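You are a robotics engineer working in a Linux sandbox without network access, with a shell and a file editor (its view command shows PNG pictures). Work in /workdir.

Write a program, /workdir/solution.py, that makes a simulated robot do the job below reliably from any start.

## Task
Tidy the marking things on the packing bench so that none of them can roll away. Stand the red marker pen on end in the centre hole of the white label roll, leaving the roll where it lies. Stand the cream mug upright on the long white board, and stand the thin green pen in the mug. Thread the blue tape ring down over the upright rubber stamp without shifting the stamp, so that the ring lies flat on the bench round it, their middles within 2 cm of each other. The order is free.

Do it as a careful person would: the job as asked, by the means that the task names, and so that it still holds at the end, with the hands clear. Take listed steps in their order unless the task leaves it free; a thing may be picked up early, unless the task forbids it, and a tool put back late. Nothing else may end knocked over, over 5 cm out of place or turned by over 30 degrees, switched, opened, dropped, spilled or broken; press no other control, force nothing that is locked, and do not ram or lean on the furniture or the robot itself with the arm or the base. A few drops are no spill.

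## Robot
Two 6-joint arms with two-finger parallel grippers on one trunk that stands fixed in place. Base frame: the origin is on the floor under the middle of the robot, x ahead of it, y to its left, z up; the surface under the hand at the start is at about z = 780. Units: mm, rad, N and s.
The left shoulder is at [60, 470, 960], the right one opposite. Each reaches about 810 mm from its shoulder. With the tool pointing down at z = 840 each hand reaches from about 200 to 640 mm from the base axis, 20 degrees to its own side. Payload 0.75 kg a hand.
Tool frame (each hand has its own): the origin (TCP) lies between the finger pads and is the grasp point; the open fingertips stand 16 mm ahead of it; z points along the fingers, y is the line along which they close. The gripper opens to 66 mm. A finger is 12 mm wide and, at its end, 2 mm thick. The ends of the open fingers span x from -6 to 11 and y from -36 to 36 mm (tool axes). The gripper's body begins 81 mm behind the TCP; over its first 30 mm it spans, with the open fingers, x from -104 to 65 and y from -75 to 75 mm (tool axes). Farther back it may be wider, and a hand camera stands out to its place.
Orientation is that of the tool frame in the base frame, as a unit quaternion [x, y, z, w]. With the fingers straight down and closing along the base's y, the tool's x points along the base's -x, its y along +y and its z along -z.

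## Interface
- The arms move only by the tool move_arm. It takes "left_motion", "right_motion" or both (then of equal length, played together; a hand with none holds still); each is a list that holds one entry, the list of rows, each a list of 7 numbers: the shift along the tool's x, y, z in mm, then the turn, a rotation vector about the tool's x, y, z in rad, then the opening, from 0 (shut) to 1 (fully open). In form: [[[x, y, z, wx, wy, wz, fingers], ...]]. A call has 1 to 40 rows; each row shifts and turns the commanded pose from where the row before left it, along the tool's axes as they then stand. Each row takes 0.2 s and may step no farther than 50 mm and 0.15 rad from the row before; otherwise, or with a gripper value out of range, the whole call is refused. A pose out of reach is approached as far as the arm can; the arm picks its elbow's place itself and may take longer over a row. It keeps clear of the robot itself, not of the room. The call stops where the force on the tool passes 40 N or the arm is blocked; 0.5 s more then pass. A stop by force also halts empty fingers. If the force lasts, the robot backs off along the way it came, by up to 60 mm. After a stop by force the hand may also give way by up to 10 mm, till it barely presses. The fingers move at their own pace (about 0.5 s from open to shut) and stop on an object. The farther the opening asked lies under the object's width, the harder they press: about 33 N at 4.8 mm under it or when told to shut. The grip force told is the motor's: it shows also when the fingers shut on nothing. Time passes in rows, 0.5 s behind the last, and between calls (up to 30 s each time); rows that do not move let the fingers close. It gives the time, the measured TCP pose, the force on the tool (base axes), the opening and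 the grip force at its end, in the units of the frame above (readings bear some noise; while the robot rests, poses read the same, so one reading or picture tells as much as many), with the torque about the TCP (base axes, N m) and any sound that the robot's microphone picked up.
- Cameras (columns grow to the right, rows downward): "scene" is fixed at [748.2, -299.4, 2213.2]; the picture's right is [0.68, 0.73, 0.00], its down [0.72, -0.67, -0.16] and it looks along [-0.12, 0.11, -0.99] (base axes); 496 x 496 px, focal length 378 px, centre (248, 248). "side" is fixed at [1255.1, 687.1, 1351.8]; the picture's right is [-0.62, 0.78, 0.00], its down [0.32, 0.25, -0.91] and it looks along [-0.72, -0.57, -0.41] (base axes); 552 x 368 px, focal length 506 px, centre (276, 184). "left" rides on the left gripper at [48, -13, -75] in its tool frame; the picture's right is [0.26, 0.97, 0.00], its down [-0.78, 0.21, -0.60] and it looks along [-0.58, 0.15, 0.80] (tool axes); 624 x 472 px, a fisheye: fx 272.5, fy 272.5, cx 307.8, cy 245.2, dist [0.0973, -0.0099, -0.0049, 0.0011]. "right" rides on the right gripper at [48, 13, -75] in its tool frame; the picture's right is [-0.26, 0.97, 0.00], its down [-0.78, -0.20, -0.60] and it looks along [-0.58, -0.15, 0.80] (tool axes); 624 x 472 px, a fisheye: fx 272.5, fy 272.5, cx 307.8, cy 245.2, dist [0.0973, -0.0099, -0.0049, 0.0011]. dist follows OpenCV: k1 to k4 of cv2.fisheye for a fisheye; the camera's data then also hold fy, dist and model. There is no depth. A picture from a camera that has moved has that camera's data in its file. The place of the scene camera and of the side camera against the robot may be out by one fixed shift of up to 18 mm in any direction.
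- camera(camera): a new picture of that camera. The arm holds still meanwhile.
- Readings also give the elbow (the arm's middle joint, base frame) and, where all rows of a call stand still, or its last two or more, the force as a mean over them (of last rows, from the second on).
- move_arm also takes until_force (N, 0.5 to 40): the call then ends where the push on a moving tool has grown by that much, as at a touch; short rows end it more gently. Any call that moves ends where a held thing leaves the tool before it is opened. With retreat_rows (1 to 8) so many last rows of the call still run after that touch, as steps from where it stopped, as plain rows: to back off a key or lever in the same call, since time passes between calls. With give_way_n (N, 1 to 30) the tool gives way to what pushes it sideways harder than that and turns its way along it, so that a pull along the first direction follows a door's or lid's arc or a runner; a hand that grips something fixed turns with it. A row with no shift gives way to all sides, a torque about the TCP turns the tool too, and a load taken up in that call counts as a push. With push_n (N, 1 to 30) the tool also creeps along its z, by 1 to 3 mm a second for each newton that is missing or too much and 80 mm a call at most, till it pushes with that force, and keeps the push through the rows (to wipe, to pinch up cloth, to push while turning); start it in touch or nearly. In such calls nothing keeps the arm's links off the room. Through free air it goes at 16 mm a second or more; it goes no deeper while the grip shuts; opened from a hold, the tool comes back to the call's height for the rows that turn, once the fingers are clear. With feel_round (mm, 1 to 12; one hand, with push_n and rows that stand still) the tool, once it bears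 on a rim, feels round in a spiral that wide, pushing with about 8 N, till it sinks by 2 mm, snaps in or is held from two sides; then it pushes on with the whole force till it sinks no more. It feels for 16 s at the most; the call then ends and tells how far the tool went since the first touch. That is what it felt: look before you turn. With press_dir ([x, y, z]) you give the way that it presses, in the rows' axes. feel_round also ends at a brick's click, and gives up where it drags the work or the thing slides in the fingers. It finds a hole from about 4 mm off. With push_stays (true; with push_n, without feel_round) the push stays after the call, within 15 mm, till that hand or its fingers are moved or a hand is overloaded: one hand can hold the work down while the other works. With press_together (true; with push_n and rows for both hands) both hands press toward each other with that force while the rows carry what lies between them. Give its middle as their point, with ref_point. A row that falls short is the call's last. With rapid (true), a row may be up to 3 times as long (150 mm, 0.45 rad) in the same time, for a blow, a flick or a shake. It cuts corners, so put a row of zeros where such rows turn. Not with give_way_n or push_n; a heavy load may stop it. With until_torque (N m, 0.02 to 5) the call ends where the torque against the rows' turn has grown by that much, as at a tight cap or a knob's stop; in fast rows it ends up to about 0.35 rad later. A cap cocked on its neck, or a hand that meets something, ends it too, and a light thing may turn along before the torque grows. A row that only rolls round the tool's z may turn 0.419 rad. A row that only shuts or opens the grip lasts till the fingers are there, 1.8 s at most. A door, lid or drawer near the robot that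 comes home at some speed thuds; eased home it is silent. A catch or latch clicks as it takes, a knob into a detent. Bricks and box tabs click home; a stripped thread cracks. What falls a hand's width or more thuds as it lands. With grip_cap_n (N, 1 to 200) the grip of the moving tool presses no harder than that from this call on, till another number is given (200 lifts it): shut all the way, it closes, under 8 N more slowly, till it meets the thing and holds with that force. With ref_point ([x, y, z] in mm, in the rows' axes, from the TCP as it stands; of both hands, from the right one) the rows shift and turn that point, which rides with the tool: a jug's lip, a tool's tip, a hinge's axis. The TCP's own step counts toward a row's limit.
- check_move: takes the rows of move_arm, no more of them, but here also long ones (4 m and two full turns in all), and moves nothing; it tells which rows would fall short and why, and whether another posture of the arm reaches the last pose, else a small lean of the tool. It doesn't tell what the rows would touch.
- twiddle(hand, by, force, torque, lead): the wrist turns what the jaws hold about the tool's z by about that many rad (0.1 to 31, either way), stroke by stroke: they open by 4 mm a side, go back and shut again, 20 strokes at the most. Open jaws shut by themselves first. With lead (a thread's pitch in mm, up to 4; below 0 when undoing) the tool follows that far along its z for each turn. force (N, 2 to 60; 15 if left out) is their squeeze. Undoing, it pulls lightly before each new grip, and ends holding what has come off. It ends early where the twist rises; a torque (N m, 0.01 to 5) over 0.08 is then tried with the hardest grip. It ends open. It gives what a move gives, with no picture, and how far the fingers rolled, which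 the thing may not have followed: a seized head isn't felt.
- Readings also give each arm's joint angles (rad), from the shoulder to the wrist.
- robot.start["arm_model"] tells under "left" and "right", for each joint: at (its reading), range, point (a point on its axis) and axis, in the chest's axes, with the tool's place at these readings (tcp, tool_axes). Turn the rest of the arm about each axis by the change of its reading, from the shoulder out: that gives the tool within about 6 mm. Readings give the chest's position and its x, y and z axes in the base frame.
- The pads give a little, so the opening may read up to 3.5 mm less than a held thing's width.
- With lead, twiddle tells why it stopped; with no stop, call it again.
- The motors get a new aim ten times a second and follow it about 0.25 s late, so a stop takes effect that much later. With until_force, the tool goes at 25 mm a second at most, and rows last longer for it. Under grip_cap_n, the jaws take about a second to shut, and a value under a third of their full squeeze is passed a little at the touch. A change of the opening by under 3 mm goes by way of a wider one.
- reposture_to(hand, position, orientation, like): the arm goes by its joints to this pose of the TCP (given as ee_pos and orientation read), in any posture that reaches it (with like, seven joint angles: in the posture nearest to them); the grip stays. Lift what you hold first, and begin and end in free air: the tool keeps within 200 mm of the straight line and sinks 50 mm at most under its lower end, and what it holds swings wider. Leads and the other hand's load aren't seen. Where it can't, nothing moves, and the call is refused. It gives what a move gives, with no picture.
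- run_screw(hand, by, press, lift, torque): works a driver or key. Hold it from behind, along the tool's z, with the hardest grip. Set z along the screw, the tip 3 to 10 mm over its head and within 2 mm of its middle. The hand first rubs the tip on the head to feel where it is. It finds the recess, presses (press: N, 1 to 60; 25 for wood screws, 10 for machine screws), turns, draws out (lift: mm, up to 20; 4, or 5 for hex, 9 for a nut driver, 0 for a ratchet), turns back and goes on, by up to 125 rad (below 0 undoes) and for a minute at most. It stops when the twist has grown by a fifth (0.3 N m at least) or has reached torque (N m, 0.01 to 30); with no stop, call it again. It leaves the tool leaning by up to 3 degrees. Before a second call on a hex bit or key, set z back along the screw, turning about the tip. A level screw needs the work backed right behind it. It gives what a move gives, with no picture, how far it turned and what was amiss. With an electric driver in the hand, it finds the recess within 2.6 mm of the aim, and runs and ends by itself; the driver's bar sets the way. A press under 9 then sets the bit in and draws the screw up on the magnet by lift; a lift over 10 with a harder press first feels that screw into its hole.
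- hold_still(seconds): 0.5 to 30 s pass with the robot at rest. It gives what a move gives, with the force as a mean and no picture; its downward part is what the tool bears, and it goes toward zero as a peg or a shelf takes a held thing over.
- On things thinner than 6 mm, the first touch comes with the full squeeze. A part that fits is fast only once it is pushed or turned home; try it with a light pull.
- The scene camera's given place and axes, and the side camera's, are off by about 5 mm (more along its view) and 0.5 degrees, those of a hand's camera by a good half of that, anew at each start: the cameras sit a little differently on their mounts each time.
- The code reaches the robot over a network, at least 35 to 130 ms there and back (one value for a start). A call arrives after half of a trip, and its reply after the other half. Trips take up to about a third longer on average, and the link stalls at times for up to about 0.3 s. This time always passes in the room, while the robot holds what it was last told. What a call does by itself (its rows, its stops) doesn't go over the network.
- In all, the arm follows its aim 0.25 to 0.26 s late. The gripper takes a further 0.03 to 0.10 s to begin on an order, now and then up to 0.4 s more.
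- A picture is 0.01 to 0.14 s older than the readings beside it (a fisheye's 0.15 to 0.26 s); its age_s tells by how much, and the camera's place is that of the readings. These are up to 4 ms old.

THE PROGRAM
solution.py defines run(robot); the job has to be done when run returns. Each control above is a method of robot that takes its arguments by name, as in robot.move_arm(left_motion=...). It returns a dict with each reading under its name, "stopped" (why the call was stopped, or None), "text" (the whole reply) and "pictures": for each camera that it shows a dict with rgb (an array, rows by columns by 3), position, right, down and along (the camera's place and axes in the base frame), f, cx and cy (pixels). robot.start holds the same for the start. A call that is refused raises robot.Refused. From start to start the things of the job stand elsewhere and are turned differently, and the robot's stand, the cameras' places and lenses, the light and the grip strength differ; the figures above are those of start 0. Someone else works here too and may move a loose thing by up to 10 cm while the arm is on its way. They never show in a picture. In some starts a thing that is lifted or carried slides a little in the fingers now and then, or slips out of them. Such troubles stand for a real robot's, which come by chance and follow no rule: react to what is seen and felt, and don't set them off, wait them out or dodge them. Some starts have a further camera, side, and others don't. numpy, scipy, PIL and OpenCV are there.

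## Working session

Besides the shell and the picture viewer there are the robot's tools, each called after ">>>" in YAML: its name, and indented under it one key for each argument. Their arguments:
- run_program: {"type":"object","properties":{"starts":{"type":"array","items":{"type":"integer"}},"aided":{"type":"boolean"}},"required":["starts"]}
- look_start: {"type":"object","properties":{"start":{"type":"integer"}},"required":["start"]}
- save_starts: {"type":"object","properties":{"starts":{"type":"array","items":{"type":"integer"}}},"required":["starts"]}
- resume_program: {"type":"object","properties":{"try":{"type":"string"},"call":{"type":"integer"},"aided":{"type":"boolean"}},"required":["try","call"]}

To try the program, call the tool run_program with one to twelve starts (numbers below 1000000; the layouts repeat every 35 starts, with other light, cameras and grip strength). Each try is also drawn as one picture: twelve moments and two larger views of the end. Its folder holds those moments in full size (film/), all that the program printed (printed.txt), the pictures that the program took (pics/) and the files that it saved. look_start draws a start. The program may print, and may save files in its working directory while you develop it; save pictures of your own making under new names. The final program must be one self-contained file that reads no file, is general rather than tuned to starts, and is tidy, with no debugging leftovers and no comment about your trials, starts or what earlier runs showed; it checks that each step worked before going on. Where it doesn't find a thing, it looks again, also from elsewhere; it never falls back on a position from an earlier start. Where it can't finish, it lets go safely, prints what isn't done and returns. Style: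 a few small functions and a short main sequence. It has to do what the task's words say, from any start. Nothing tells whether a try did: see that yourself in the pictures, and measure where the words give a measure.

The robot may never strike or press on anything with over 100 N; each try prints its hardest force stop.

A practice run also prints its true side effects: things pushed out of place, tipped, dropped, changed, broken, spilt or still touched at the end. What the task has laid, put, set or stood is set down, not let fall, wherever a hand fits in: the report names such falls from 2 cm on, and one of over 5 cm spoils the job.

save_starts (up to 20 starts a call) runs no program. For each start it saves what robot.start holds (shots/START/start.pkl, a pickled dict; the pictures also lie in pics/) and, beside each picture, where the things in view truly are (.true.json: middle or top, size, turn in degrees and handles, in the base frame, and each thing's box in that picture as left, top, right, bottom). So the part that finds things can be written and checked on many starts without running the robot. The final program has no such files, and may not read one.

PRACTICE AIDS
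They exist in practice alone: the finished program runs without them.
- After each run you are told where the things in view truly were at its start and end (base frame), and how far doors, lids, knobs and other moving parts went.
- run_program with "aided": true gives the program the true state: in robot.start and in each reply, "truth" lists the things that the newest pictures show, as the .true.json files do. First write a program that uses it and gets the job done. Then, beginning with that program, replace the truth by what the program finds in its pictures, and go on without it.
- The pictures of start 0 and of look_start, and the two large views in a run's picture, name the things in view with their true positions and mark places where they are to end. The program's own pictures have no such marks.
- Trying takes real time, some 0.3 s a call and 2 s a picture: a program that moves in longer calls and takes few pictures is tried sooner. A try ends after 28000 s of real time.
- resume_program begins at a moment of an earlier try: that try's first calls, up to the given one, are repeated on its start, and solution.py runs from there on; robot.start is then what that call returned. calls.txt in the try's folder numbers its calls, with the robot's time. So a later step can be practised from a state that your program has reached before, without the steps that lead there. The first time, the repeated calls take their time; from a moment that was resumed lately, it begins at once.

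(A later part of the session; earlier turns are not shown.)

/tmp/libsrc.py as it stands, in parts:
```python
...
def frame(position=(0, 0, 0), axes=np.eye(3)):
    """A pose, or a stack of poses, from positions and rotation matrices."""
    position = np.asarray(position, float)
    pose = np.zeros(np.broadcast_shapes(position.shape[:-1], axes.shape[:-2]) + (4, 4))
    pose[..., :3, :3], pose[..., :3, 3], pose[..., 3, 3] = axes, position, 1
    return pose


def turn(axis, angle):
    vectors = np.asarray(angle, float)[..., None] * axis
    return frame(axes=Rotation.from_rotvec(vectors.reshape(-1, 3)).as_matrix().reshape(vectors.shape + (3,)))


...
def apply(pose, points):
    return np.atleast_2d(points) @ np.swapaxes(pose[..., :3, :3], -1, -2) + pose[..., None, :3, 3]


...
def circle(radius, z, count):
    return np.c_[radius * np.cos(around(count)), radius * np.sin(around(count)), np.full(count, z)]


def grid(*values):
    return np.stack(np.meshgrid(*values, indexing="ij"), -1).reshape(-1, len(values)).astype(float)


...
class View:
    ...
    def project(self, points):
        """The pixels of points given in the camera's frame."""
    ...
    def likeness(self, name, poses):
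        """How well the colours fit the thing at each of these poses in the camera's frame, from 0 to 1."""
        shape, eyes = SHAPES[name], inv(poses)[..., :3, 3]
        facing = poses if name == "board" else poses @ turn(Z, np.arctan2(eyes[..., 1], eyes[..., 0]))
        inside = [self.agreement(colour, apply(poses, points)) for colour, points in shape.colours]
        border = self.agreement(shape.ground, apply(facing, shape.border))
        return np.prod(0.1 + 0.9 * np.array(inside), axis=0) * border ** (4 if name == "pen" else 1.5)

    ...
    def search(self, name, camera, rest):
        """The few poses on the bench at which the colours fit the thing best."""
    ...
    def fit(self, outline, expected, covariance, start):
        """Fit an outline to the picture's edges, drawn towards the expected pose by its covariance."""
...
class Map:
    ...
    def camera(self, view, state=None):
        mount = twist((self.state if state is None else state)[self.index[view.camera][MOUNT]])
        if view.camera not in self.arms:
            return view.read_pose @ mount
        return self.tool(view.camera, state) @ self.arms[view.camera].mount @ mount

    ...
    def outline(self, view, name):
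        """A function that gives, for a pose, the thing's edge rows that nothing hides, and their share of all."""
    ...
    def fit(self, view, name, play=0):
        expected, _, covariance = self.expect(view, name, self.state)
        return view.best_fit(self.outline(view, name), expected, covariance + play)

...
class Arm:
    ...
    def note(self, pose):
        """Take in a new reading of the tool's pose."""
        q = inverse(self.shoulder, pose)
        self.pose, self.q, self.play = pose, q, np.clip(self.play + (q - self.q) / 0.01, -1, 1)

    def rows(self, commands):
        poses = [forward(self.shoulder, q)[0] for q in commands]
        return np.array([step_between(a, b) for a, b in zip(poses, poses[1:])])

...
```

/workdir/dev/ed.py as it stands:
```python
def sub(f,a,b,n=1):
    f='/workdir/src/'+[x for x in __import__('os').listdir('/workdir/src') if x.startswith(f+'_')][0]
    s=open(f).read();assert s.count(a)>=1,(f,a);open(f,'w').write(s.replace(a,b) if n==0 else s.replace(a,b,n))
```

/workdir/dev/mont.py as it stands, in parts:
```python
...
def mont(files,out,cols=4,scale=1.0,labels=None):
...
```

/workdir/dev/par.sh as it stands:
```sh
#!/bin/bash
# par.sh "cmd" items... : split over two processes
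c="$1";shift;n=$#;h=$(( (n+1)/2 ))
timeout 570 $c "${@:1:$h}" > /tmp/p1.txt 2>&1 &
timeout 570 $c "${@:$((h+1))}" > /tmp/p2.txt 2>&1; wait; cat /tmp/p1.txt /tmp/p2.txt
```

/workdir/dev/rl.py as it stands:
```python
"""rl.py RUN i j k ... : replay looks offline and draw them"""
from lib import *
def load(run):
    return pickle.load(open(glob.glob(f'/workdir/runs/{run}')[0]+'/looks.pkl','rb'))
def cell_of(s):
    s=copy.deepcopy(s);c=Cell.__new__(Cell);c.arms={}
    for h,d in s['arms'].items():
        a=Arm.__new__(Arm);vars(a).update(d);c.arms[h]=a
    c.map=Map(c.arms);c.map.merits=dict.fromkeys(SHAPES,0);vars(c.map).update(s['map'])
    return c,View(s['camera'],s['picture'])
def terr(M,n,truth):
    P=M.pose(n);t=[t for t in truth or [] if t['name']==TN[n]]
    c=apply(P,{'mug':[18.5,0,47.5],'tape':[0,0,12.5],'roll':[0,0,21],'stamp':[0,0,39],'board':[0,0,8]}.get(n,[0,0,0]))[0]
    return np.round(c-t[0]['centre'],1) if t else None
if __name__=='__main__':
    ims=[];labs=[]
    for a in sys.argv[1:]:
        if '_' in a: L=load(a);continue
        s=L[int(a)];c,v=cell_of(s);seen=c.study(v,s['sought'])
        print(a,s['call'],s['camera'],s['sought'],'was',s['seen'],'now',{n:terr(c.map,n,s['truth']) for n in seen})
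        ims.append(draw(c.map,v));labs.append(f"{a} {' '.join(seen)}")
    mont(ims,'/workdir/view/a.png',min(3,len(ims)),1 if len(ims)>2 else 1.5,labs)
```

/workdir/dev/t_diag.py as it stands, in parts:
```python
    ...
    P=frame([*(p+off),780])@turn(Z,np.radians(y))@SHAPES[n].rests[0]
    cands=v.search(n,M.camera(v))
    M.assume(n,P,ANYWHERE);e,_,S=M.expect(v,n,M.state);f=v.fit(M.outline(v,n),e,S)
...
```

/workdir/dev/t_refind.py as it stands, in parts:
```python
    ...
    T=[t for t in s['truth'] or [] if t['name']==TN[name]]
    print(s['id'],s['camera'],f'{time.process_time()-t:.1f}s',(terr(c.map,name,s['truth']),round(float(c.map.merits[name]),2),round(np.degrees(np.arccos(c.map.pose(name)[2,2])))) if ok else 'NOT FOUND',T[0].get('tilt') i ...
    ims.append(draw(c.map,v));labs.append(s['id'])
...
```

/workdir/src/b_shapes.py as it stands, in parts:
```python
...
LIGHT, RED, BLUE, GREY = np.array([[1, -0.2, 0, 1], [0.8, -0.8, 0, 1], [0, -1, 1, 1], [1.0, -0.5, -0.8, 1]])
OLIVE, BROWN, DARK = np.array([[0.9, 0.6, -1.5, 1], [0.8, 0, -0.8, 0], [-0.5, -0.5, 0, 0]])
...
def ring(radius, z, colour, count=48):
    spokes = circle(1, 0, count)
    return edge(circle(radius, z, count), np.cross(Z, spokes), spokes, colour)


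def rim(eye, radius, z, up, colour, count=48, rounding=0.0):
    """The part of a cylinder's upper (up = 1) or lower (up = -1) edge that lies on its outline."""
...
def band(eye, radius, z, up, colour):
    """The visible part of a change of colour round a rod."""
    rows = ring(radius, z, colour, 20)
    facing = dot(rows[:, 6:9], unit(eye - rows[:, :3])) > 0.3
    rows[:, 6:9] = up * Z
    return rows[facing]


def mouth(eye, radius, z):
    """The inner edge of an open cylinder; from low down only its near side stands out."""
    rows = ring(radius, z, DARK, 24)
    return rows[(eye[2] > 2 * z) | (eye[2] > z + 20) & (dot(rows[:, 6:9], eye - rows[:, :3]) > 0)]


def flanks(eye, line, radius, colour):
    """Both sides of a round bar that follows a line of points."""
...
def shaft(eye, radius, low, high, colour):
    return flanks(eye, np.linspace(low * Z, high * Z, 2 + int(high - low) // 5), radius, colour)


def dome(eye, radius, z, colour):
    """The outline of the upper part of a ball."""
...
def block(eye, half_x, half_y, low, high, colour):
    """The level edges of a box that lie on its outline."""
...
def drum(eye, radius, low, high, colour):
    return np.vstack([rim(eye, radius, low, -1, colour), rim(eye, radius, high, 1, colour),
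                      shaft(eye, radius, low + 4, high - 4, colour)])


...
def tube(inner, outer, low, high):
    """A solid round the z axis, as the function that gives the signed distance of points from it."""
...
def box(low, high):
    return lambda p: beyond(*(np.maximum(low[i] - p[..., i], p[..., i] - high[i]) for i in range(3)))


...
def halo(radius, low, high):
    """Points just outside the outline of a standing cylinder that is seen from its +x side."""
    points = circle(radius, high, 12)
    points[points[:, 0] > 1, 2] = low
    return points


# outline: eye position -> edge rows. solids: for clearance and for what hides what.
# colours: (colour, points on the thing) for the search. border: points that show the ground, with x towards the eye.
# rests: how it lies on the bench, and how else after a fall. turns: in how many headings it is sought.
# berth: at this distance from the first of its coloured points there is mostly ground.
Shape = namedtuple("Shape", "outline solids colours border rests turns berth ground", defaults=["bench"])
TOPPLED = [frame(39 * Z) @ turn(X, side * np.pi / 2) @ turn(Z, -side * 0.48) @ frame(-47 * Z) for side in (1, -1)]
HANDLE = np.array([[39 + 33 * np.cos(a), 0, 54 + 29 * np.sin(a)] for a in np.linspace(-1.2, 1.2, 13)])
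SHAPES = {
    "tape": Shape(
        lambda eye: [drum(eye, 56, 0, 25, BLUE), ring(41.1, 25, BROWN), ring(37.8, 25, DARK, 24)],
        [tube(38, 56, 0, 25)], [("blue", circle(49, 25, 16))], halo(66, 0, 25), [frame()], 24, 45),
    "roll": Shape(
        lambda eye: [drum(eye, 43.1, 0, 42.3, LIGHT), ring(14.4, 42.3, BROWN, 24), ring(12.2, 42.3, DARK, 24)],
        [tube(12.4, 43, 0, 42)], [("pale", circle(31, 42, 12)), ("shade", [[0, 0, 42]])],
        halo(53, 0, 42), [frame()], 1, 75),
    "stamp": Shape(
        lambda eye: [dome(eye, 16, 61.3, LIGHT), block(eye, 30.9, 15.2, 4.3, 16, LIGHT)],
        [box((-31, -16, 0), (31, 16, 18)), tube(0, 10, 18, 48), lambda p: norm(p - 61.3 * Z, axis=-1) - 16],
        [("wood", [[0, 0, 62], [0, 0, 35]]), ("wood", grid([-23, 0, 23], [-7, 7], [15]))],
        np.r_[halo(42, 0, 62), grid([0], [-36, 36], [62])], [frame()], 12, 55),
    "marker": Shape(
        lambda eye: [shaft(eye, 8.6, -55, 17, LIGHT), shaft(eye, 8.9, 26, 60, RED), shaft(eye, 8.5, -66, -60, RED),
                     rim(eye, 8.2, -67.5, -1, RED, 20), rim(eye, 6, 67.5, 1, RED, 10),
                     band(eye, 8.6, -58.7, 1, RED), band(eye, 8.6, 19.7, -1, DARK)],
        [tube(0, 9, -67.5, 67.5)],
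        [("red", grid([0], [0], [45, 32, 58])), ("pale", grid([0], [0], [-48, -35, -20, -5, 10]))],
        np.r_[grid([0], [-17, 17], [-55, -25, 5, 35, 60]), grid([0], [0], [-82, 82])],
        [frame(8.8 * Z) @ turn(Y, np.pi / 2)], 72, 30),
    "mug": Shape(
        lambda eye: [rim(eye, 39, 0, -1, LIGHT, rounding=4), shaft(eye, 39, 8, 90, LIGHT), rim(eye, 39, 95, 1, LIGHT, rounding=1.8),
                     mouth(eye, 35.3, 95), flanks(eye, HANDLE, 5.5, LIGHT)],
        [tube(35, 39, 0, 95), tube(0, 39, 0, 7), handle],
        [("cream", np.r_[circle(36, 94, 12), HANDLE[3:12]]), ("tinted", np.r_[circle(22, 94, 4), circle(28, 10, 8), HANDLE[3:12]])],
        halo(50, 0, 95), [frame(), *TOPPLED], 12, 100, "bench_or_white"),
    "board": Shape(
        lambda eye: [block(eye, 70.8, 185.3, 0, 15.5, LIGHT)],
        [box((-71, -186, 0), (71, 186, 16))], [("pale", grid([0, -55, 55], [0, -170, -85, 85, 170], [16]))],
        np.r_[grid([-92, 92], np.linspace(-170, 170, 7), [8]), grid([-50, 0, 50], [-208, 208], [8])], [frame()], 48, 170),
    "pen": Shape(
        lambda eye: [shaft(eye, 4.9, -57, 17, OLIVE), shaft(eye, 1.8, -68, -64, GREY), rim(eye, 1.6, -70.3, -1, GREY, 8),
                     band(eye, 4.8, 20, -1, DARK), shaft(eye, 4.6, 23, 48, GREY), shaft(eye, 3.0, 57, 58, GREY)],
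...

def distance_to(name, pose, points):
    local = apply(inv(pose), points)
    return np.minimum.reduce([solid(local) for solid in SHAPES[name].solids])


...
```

View /workdir/view/a.png

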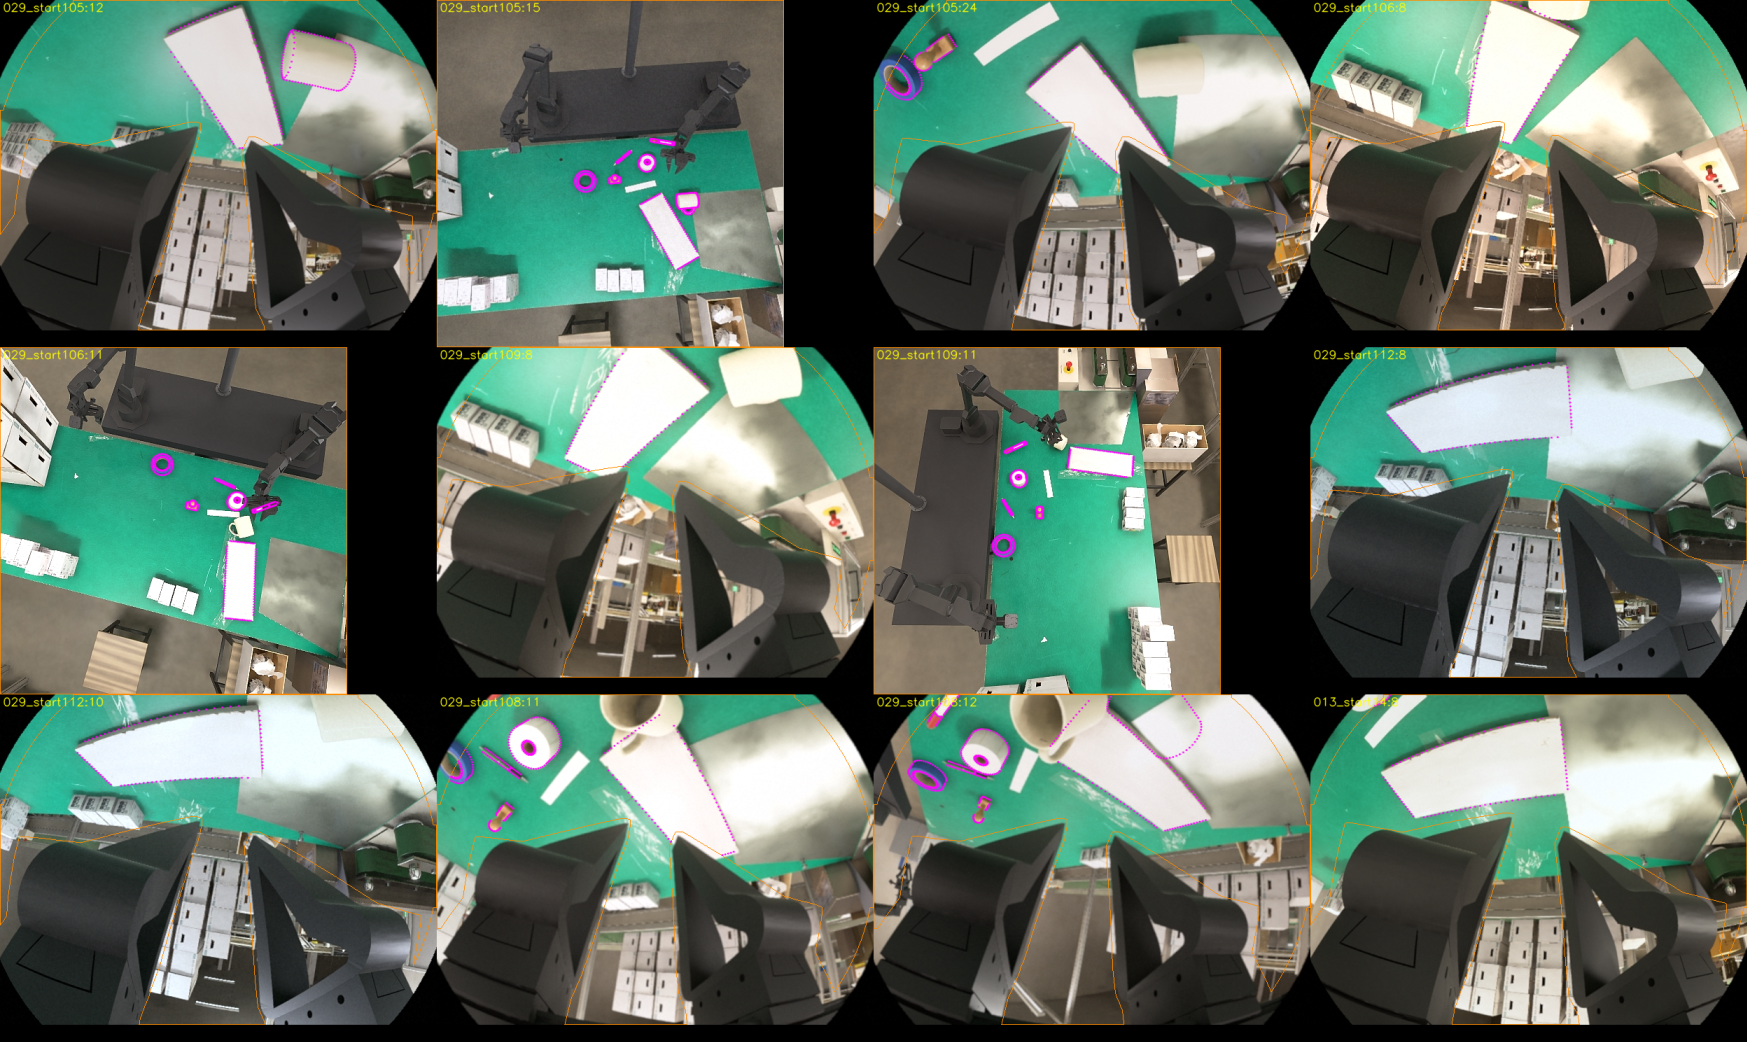

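```bash
cd /workdir && python3 - <<'E'
import re
f='src/b_shapes.py';s=open(f).read()
a=s.index('# outline: eye position');b=s.index('def distance_to')
new='''# outline: eye position -> edge rows. solids: for clearance and for what hides what.
Shape = namedtuple("Shape", "outline solids")
HANDLE = np.array([[39 + 33 * np.cos(a), 0, 54 + 29 * np.sin(a)] for a in np.linspace(-1.2, 1.2, 13)])
SHAPES = {
    "tape": Shape(
        lambda eye: [drum(eye, 56, 0, 25, BLUE), ring(41.1, 25, BROWN), ring(37.8, 25, DARK, 24)], [tube(38, 56, 0, 25)]),
    "roll": Shape(
        lambda eye: [drum(eye, 43.1, 0, 42.3, LIGHT), ring(14.4, 42.3, BROWN, 24), ring(12.2, 42.3, DARK, 24)],
        [tube(12.4, 43, 0, 42)]),
    "stamp": Shape(
        lambda eye: [dome(eye, 16, 61.3, LIGHT), block(eye, 30.9, 15.2, 4.3, 16, LIGHT)],
        [box((-31, -16, 0), (31, 16, 18)), tube(0, 10, 18, 48), lambda p: norm(p - 61.3 * Z, axis=-1) - 16]),
    "marker": Shape(
        lambda eye: [shaft(eye, 8.6, -55, 17, LIGHT), shaft(eye, 8.9, 26, 60, RED), shaft(eye, 8.5, -66, -60, RED),
                     rim(eye, 8.2, -67.5, -1, RED, 20), rim(eye, 6, 67.5, 1, RED, 10),
                     band(eye, 8.6, -58.7, 1, RED), band(eye, 8.6, 19.7, -1, DARK)],
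        [tube(0, 9, -67.5, 67.5)]),
    "mug": Shape(
        lambda eye: [rim(eye, 39, 0, -1, LIGHT, rounding=4), shaft(eye, 39, 8, 90, LIGHT), rim(eye, 39, 95, 1, LIGHT, rounding=1.8),
                     mouth(eye, 35.3, 95), flanks(eye, HANDLE, 5.5, LIGHT)],
        [tube(35, 39, 0, 95), tube(0, 39, 0, 7), handle]),
    "board": Shape(lambda eye: [block(eye, 70.8, 185.3, 0, 15.5, LIGHT)], [box((-71, -186, 0), (71, 186, 16))]),
    "pen": Shape(
        lambda eye: [shaft(eye, 4.9, -57, 17, OLIVE), shaft(eye, 1.8, -68, -64, GREY), rim(eye, 1.6, -70.3, -1, GREY, 8),
                     band(eye, 4.8, 20, -1, DARK), shaft(eye, 4.6, 23, 48, GREY), shaft(eye, 3.0, 57, 58, GREY)],
        [tube(0, 5.5, -71, 71)]),
}

# How a thing shows to the search. rest: how it lies on the bench; the guises after the first are those of a fallen thing.
# colours: (colour, points on the thing). border: points that show the ground round it, with x towards the eye.
# turns: in how many headings it is sought. berth: this far from its first coloured point there is mostly ground.
Guise = namedtuple("Guise", "rest colours border turns berth ground", defaults=["bench"])
GUISES = {
    "tape": [Guise(frame(), [("blue", circle(49, 25, 16))], halo(66, 0, 25), 24, 45)],
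    "roll": [Guise(frame(), [("pale", circle(31, 42, 12)), ("shade", [[0, 0, 42]])], halo(53, 0, 42), 1, 75)],
    "stamp": [Guise(frame(), [("wood", [[0, 0, 62], [0, 0, 35]]), ("wood", grid([-23, 0, 23], [-7, 7], [15]))],
                    np.r_[halo(42, 0, 62), grid([0], [-36, 36], [62])], 12, 55)],
    "marker": [Guise(frame(8.8 * Z) @ turn(Y, np.pi / 2),
                     [("red", grid([0], [0], [45, 32, 58])), ("pale", grid([0], [0], [-48, -35, -20, -5, 10]))],
                     np.r_[grid([0], [-17, 17], [-55, -25, 5, 35, 60]), grid([0], [0], [-82, 82])], 72, 30)],
    "mug": [Guise(frame(), [("cream", np.r_[circle(36, 94, 12), HANDLE[3:12]]),
                            ("tinted", np.r_[circle(22, 94, 4), circle(28, 10, 8), HANDLE[3:12]])],
                  halo(50, 0, 95), 12, 100, "bench_or_white"),
            *(Guise(frame(39 * Z) @ turn(X, side * np.pi / 2) @ turn(Z, -side * 0.48) @ frame(-47 * Z),
                    [("cream", np.r_[[47 * Z], circle(34, 6, 8), circle(34, 90, 8), HANDLE[2:11]])],
                    np.r_[grid([0], [-50, 50], [10, 35, 60, 85]), grid([0], [-28, 28], [-22, 117])], 36, 80) for side in (1, -1))],
    "board": [Guise(frame(), [("pale", grid([0, -55, 55], [0, -170, -85, 85, 170], [16]))],
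                    np.r_[grid([-92, 92], np.linspace(-170, 170, 7), [8]), grid([-50, 0, 50], [-208, 208], [8])], 48, 170)],
    "pen": [Guise(frame(5 * Z) @ turn(Y, np.pi / 2),
                  [("black", grid([0], [0], [38, 27, 49])), ("olive", grid([0], [0], [-55, -44, -33, -22, -2, 7, 16]))],
                  np.r_[grid([0], [-14, 14], [-55, -30, -5, 20, 45]), grid([0], [0], [-84, 84])], 72, 18, "bench_or_white")],
}


'''
open(f,'w').write(s[:a]+new+s[b:])
E
cd dev; cat > /tmp/e.py <<'E'
from ed import sub
sub('c','def likeness(self, name, poses):','def likeness(self, name, guise, poses):')
sub('c','shape, eyes = SHAPES[name], inv(poses)[..., :3, 3]','eyes = inv(poses)[..., :3, 3]')
sub('c','return fit.quality * self.likeness(name, fit.pose)','return fit.quality * max(self.likeness(name, guise, fit.pose) for guise in GUISES[name])')
sub('c','def search(self, name, camera, rest):','def search(self, name, guise, camera):')
sub('c','shape, to_camera = SHAPES[name], inv(camera)','rest, to_camera = guise.rest, inv(camera)')
sub('c','shape.outline(','SHAPES[name].outline(')
for k in('colours','ground','border','berth','turns'): sub('c','shape.'+k,'guise.'+k,0)
sub('c','self.likeness(name, to_camera','self.likeness(name, guise, to_camera',0)
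sub('d','SHAPES[name].rests[0]','GUISES[name][0].rest')
sub('f','SHAPES[name].rest','GUISES[name][0].rest')
sub('d','''        finds, rests = [], SHAPES[name].rests[:None if name in self.handled else 1]
        for pose in [pose for rest in rests for pose in view.search(name, self.camera(view), rest)]:
''','''        finds, guises = [], GUISES[name][:None if name in self.handled else 1]
        for pose in [pose for guise in guises for pose in view.search(name, guise, self.camera(view))]:
''')
E
PYTHONPATH=. python3 /tmp/e.py; sed -i -E "s/SHAPES\[([a-z']+)\]\.rests\[0\]/GUISES[\1][0].rest/g; s/v\.search\(n,M/v.search(n,GUISES[n][0],M/" *.py
sed -i "s/if 'm0.0' not in l/if 'm0.0' not in l and ('!' not in l or 'm0.1' not in l)/" t_refind.py
V=1 timeout 550 ./par.sh "python3 t_refind.py mug" 029_start105:12,15,22,24 029_start106:11,14,18 029_start109:8,11,16,18 029_start112:8,11,19 029_start108:12,14,17,21 013_start14:11,14,18 | cut -c1-330
```

```text
029_start105:12 left 5.3s (array([-0.6, -0.6, -0.5]), 0.39, 90) 88 ([588,231,819] t90 h-91 q0.77 m0.34) ([588,232,819] t90 h-90 q0.72 m0.32) ([588,230,819] t90 h90 q0.89 m0.39) ([585,230,818] t90 h102 q0.39 m0.21!) ([573,77,839] t94 h112 q0.53 m0.23!)
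029_start105:15 scene 6.6s (array([ 1.4, -3.8, -0.5]), 0.41, 90) 88 ([590,229,819] t90 h-89 q0.76 m0.27) ([938,-241,819] t90 h-4 q0.65 m0.35) ([376,44,859] t91 h122 q0.38 m0.26!) ([590,227,820] t90 h90 q0.97 m0.41) ([949,-120,819] t90 h-3 q0.64 m0.12)
029_start105:22 left 7.1s (array([ 1.8, -0.5, -0.6]), 0.39, 90) 88 ([590,231,818] t90 h-90 q0.87 m0.39) ([591,92,835] t90 h-156 q0.68 m0.24) ([590,231,818] t90 h-90 q0.87 m0.39) ([590,229,818] t90 h91 q0.80 m0.36) ([583,107,835] t90 h24 q0.70 m0.22)
029_start105:24 left 5.8s (array([ -16.1, -139.5,   26.2]), 0.35, 72) 88 ([589,232,821] t90 h-91 q0.80 m0.30) ([572,89,845] t72 h-70 q0.67 m0.35) ([926,-67,818] t90 h177 q0.71 m0.24) ([589,230,820] t90 h89 q0.83 m0.32) ([579,81,830] t101 h112 q0.53 m0.23!) ([920,-67,818] t90 h-3 q0.78 m0.26)
029_start106:11 scene 4.9s (array([ 0.6, -2.1, -0.5]), 0.52, 90) 89 ([542,259,819] t90 h-154 q0.96 m0.52) ([944,-54,819] t90 h-9 q0.62 m0.12) ([959,67,820] t90 h177 q0.64 m0.33) ([541,258,819] t90 h26 q0.69 m0.32) ([958,67,820] t90 h-4 q0.64 m0.33) ([945,-56,819] t90 h170 q0.66 m0.13)
029_start106:14 left 5.0s (array([ 379.5, -319.5,   -0.5]), 0.29, 90) 89 ([912,-70,822] t90 h74 q0.75 m0.29) ([416,210,838] t110 h15 q0.32 m0.21!)
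029_start106:18 left 5.1s (array([-1.3,  0.4, -0.5]), 0.65, 90) 89 ([540,261,819] t90 h-153 q0.92 m0.65) ([540,261,819] t90 h-153 q0.91 m0.64) ([538,261,819] t90 h27 q0.88 m0.62) ([539,261,818] t90 h27 q0.88 m0.63)
029_start109:8 left 4.6s (array([  0.5, -11.7,  -0.5]), 0.34, 90) 89 ([879,424,818] t90 h0 q0.44 m0.21!) ([540,395,821] t89 h150 q0.89 m0.34)
029_start109:11 scene 5.1s (array([ 384.2, -514.1,   -0.6]), 0.41, 90) 89 ([626,200,839] t4 h171 q0.51 m0.22!) ([629,213,843] t1 h-93 q0.51 m0.20!) ([929,-110,818] t90 h-5 q0.77 m0.41) ([951,58,819] t90 h-4 q0.67 m0.24) ([334,143,856] t99 h29 q0.40 m0.24!) ([952,57,819] t90 h-2 q0.67 m0.31) ([929,-110,818] t90 h177 q0.71 m0.35)
029_start109:16 left 5.1s NOT FOUND 89 ([296,183,848] t108 h-123 q0.65 m0.42!) ([289,202,859] t120 h-13 q0.62 m0.22!)
029_start109:18 left 5.7s (array([-2.5, -7.4, -0.6]), 0.57, 90) 89 ([536,399,819] t90 h-30 q0.90 m0.57) ([839,282,830] t93 h76 q0.46 m0.21!) ([536,399,819] t90 h-30 q0.90 m0.57) ([537,398,819] t89 h150 q0.85 m0.54) ([636,325,843] t78 h-10 q0.71 m0.25)
029_start112:8 left 7.4s (array([ 379.5, -468.7,   -1.6]), 0.32, 90) 89 ([972,16,819] t90 h-105 q0.72 m0.32) ([965,-72,820] t90 h-87 q0.75 m0.28) ([970,-70,818] t90 h98 q0.55 m0.20!)
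029_start112:11 scene 5.3s NOT FOUND 89 ([998,-107,819] t90 h-4 q0.68 m0.13) ([464,132,861] t92 h98 q0.32 m0.21!) ([999,-107,819] t90 h175 q0.60 m0.11)
029_start112:19 left 5.3s (array([-148.4, -351.9,   21.2]), 0.42, 117) 89 ([451,127,854] t106 h-49 q0.47 m0.24!) ([702,323,830] t89 h-82 q0.89 m0.25) ([458,148,858] t90 h-169 q0.41 m0.24!) ([679,315,841] t89 h99 q0.81 m0.32) ([460,145,841] t117 h9 q0.70 m0.42)
029_start108:12 left 5.7s NOT FOUND 27 ([435,126,842] t104 h-143 q0.51 m0.39!) ([492,148,851] t93 h-172 q0.56 m0.35!) ([471,111,828] t105 h-49 q0.36 m0.21!) ([494,141,844] t93 h-170 q0.46 m0.25!)
029_start108:14 scene 5.5s (array([  7.1,  27.5, -24.8]), 0.7, 93) 27 ([515,284,844] t24 h-168 q0.85 m0.40) ([509,297,828] t89 h-42 q0.74 m0.40) ([477,65,847] t100 h50 q0.55 m0.31!) ([510,293,834] t89 h-41 q0.77 m0.58) ([511,296,828] t93 h137 q0.97 m0.70) ([458,67,855] t96 h119 q0.62 m0.33)
029_start108:17 left 4.7s (array([-3.7, -5.8, -1.2]), 0.58, 24) 27 ([507,291,841] t24 h-164 q0.73 m0.58)
029_start108:21 left 6.2s (array([-5.6,  5.5, -0.5]), 0.22, 18) 27 ([520,298,841] t18 h146 q0.61 m0.22) ([467,107,843] t110 h-61 q0.48 m0.21!) ([471,114,841] t102 h-35 q0.47 m0.26!)
013_start14:11 scene 5.6s (array([ 1.8, -2.4, -0.5]), 0.54, 90) 89 ([479,321,827] t0 h61 q0.51 m0.24!) ([495,339,820] t90 h157 q0.98 m0.54) ([959,-35,819] t90 h176 q0.64 m0.33) ([945,-156,819] t90 h-3 q0.74 m0.14) ([495,340,819] t90 h157 q0.90 m0.41) ([411,53,857] t93 h97 q0.43 m0.23!) ([958,-34,819] t90 h-2 q0.76 m0.39)
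013_start14:14 left 5.0s (array([ 116.7, -325.4,   -9.5]), 0.21, 111) 89 ([599,23,818] t109 h-166 q0.36 m0.23!) ([409,55,862] t92 h-107 q0.39 m0.22!) ([614,14,809] t111 h-22 q0.68 m0.21) ([609,24,822] t104 h-14 q0.62 m0.23!)
013_start14:18 left 5.7s (array([ 0.9,  0.3, -0.5]), 0.41, 90) 89 ([385,-116,843] t1 h-113 q0.52 m0.24!) ([493,342,819] t89 h157 q0.89 m0.41) ([411,80,846] t98 h-102 q0.41 m0.22!) ([438,120,864] t87 h9 q0.48 m0.36!) ([493,342,819] t89 h158 q0.64 m0.20)
```

```bash
cd /workdir/dev; cat > /tmp/e.py <<'E'
from ed import sub
sub('b','''[("cream", np.r_[[47 * Z], circle(34, 6, 8), circle(34, 90, 8), HANDLE[2:11]])],''','''[("cream", np.r_[[47 * Z], MUG_ENDS, HANDLE[2:11]]), ("tinted", MUG_ENDS)],''')
sub('b','''GUISES = {''','''MUG_ENDS = np.r_[circle(34, 6, 8), circle(34, 90, 8)]
GUISES = {''')
E
PYTHONPATH=. python3 /tmp/e.py
V=1 timeout 550 ./par.sh "python3 t_refind.py mug" 029_start105:12,15,22,24 029_start106:11,14,18 029_start109:8,11,13,16,18 029_start112:8,11,13,19 029_start108:12,14,17,21 013_start14:11,14,18 | sed -E 's/ \(\[[0-9,-]*\] t[^)]*!\)//g' | cut -c1-280
```

```text
029_start105:12 left 4.9s (array([-0.6, -0.7, -0.5]), 0.27, 90) 88 ([588,231,819] t90 h-91 q0.77 m0.26) ([588,231,819] t90 h-91 q0.76 m0.26) ([588,230,819] t90 h90 q0.89 m0.27)
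029_start105:15 scene 4.7s (array([ 1.6, -3.4, -0.5]), 0.23, 90) 88 ([590,227,820] t90 h91 q0.97 m0.23)
029_start105:22 left 4.5s (array([ 1.8, -0.5, -0.6]), 0.25, 90) 88 ([590,231,818] t90 h-90 q0.87 m0.25) ([590,231,818] t90 h-90 q0.86 m0.25) ([591,229,818] t89 h91 q0.84 m0.24) ([480,671,819] t90 h-180 q0.61 m0.16) ([928,-225,819] t90 h-4 q0.71 m0.15)
029_start105:24 left 6.8s (array([ 0.5, -0.8, -0.5]), 0.22, 90) 88 ([589,232,821] t90 h-91 q0.80 m0.18) ([589,232,821] t89 h-91 q0.79 m0.18) ([589,230,820] t90 h89 q0.86 m0.22) ([589,230,820] t90 h89 q0.83 m0.21)
029_start106:11 scene 6.7s NOT FOUND 89
029_start106:14 left 4.5s (array([-2.5, -1.5, -0.6]), 0.26, 90) 89 ([540,260,819] t90 h-154 q0.82 m0.22) ([909,-68,820] t90 h-105 q0.75 m0.14) ([538,259,819] t90 h26 q0.96 m0.26)
029_start106:18 left 5.7s NOT FOUND 89 ([540,261,819] t90 h-153 q0.90 m0.13) ([539,261,818] t90 h27 q0.88 m0.13)
029_start109:8 left 4.8s NOT FOUND 89 ([540,395,821] t90 h150 q0.89 m0.13)
029_start109:11 scene 4.2s (array([ -2. , -12.9,  -0.5]), 0.18, 90) 89 ([929,-110,818] t90 h-5 q0.78 m0.13) ([789,418,819] t90 h-1 q0.63 m0.11) ([537,393,820] t90 h150 q0.90 m0.18) ([930,-109,818] t90 h173 q0.66 m0.12)
029_start109:13 scene 5.0s (array([ -2.1, -10.7,  -0.5]), 0.28, 90) 89 ([536,395,819] t90 h-29 q0.81 m0.24) ([927,-111,818] t90 h-5 q0.80 m0.12) ([537,395,819] t90 h150 q0.98 m0.28) ([928,-110,818] t90 h178 q0.69 m0.13) ([538,393,819] t90 h149 q0.94 m0.27)
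029_start109:16 left 4.8s NOT FOUND 89 ([296,183,850] t107 h-122 q0.68 m0.18)
029_start109:18 left 5.5s (array([-1.8, -7.6, -0.5]), 0.27, 90) 89 ([536,399,819] t90 h-30 q0.90 m0.20) ([537,398,819] t89 h150 q0.85 m0.27)
029_start112:8 left 4.3s NOT FOUND 89 ([972,16,819] t90 h-105 q0.72 m0.17) ([965,-33,819] t90 h-89 q0.75 m0.14) ([964,-35,819] t90 h88 q0.68 m0.12)
029_start112:11 scene 3.9s NOT FOUND 89 ([656,381,830] t91 h-178 q0.64 m0.13)
029_start112:13 scene 4.8s NOT FOUND 89 ([622,484,819] t90 h-71 q0.58 m0.12) ([654,378,835] t89 h-1 q0.65 m0.18) ([653,382,832] t89 h-179 q0.67 m0.14)
029_start112:19 left 3.8s (array([35. , 10.7, -1.5]), 0.24, 90) 89 ([628,485,819] t90 h-63 q0.84 m0.24) ([627,484,820] t90 h120 q0.93 m0.23)
029_start108:12 left 6.2s NOT FOUND 27
029_start108:14 scene 5.7s (array([  8.1,  24.2, -18.1]), 0.42, 91) 27 ([515,284,844] t24 h-168 q0.85 m0.27) ([509,297,828] t89 h-42 q0.74 m0.25) ([510,294,832] t90 h-39 q0.77 m0.33) ([507,303,819] t90 h-38 q0.70 m0.24) ([512,291,835] t91 h141 q0.96 m0.42) ([508,302,819] t90 h141
029_start108:17 left 5.3s (array([-3.7, -5.8, -1.2]), 0.58, 24) 27 ([507,291,841] t24 h-164 q0.73 m0.58) ([227,-724,820] t90 h90 q0.69 m0.23) ([228,-722,820] t90 h-90 q0.84 m0.28) ([227,-527,819] t90 h-91 q0.79 m0.22)
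029_start108:21 left 5.9s (array([-5.6,  5.5, -0.5]), 0.22, 18) 27 ([520,298,841] t18 h146 q0.61 m0.22)
013_start14:11 scene 4.9s (array([ 2.5, -2.1, -0.5]), 0.26, 90) 89 ([495,340,819] t90 h158 q0.97 m0.26)
013_start14:14 left 4.2s (array([14.9, 29.3, -0.5]), 0.35, 90) 89 ([493,343,819] t90 h-24 q0.92 m0.31) ([494,342,819] t89 h156 q0.74 m0.35)
013_start14:18 left 4.1s (array([ 0.9,  0.3, -0.5]), 0.35, 90) 89 ([493,342,819] t89 h157 q0.89 m0.35) ([492,343,818] t90 h-23 q0.83 m0.19)
```

```bash
cd /workdir/dev; cat > t_crop.py <<'E'
from rl import *
ims=[];labs=[]
for a in sys.argv[1:]:
    r,i=a.split(':');L=load(r)
    for j in i.split(','):
        s=L[int(j)];t=[t for t in s['truth'] if t['name']=='mug'][0];c,v=cell_of(s)
        if v.camera!='scene': c.arms[v.camera].note(v.read_pose@inv(c.arms[v.camera].mount))
        p=apply(inv(c.map.camera(v)),t['centre']);u=v.project(p)[0];w=int(2*85*s['picture']['f']/norm(p))
        ims.append(cv2.resize(cv2.getRectSubPix(s['picture']['rgb'],(w,w),tuple(map(float,u)))[...,::-1],(260,260),interpolation=cv2.INTER_CUBIC));labs.append(f'{r[-3:]}:{j}')
mont(ims,'/workdir/view/a.png',6,1,labs)
E
timeout 200 python3 t_crop.py 029_start105:20,22,24 029_start106:11,14,18 029_start109:13,18 029_start112:19 029_start108:14 013_start14:14,18
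```

```text
(no output)
```

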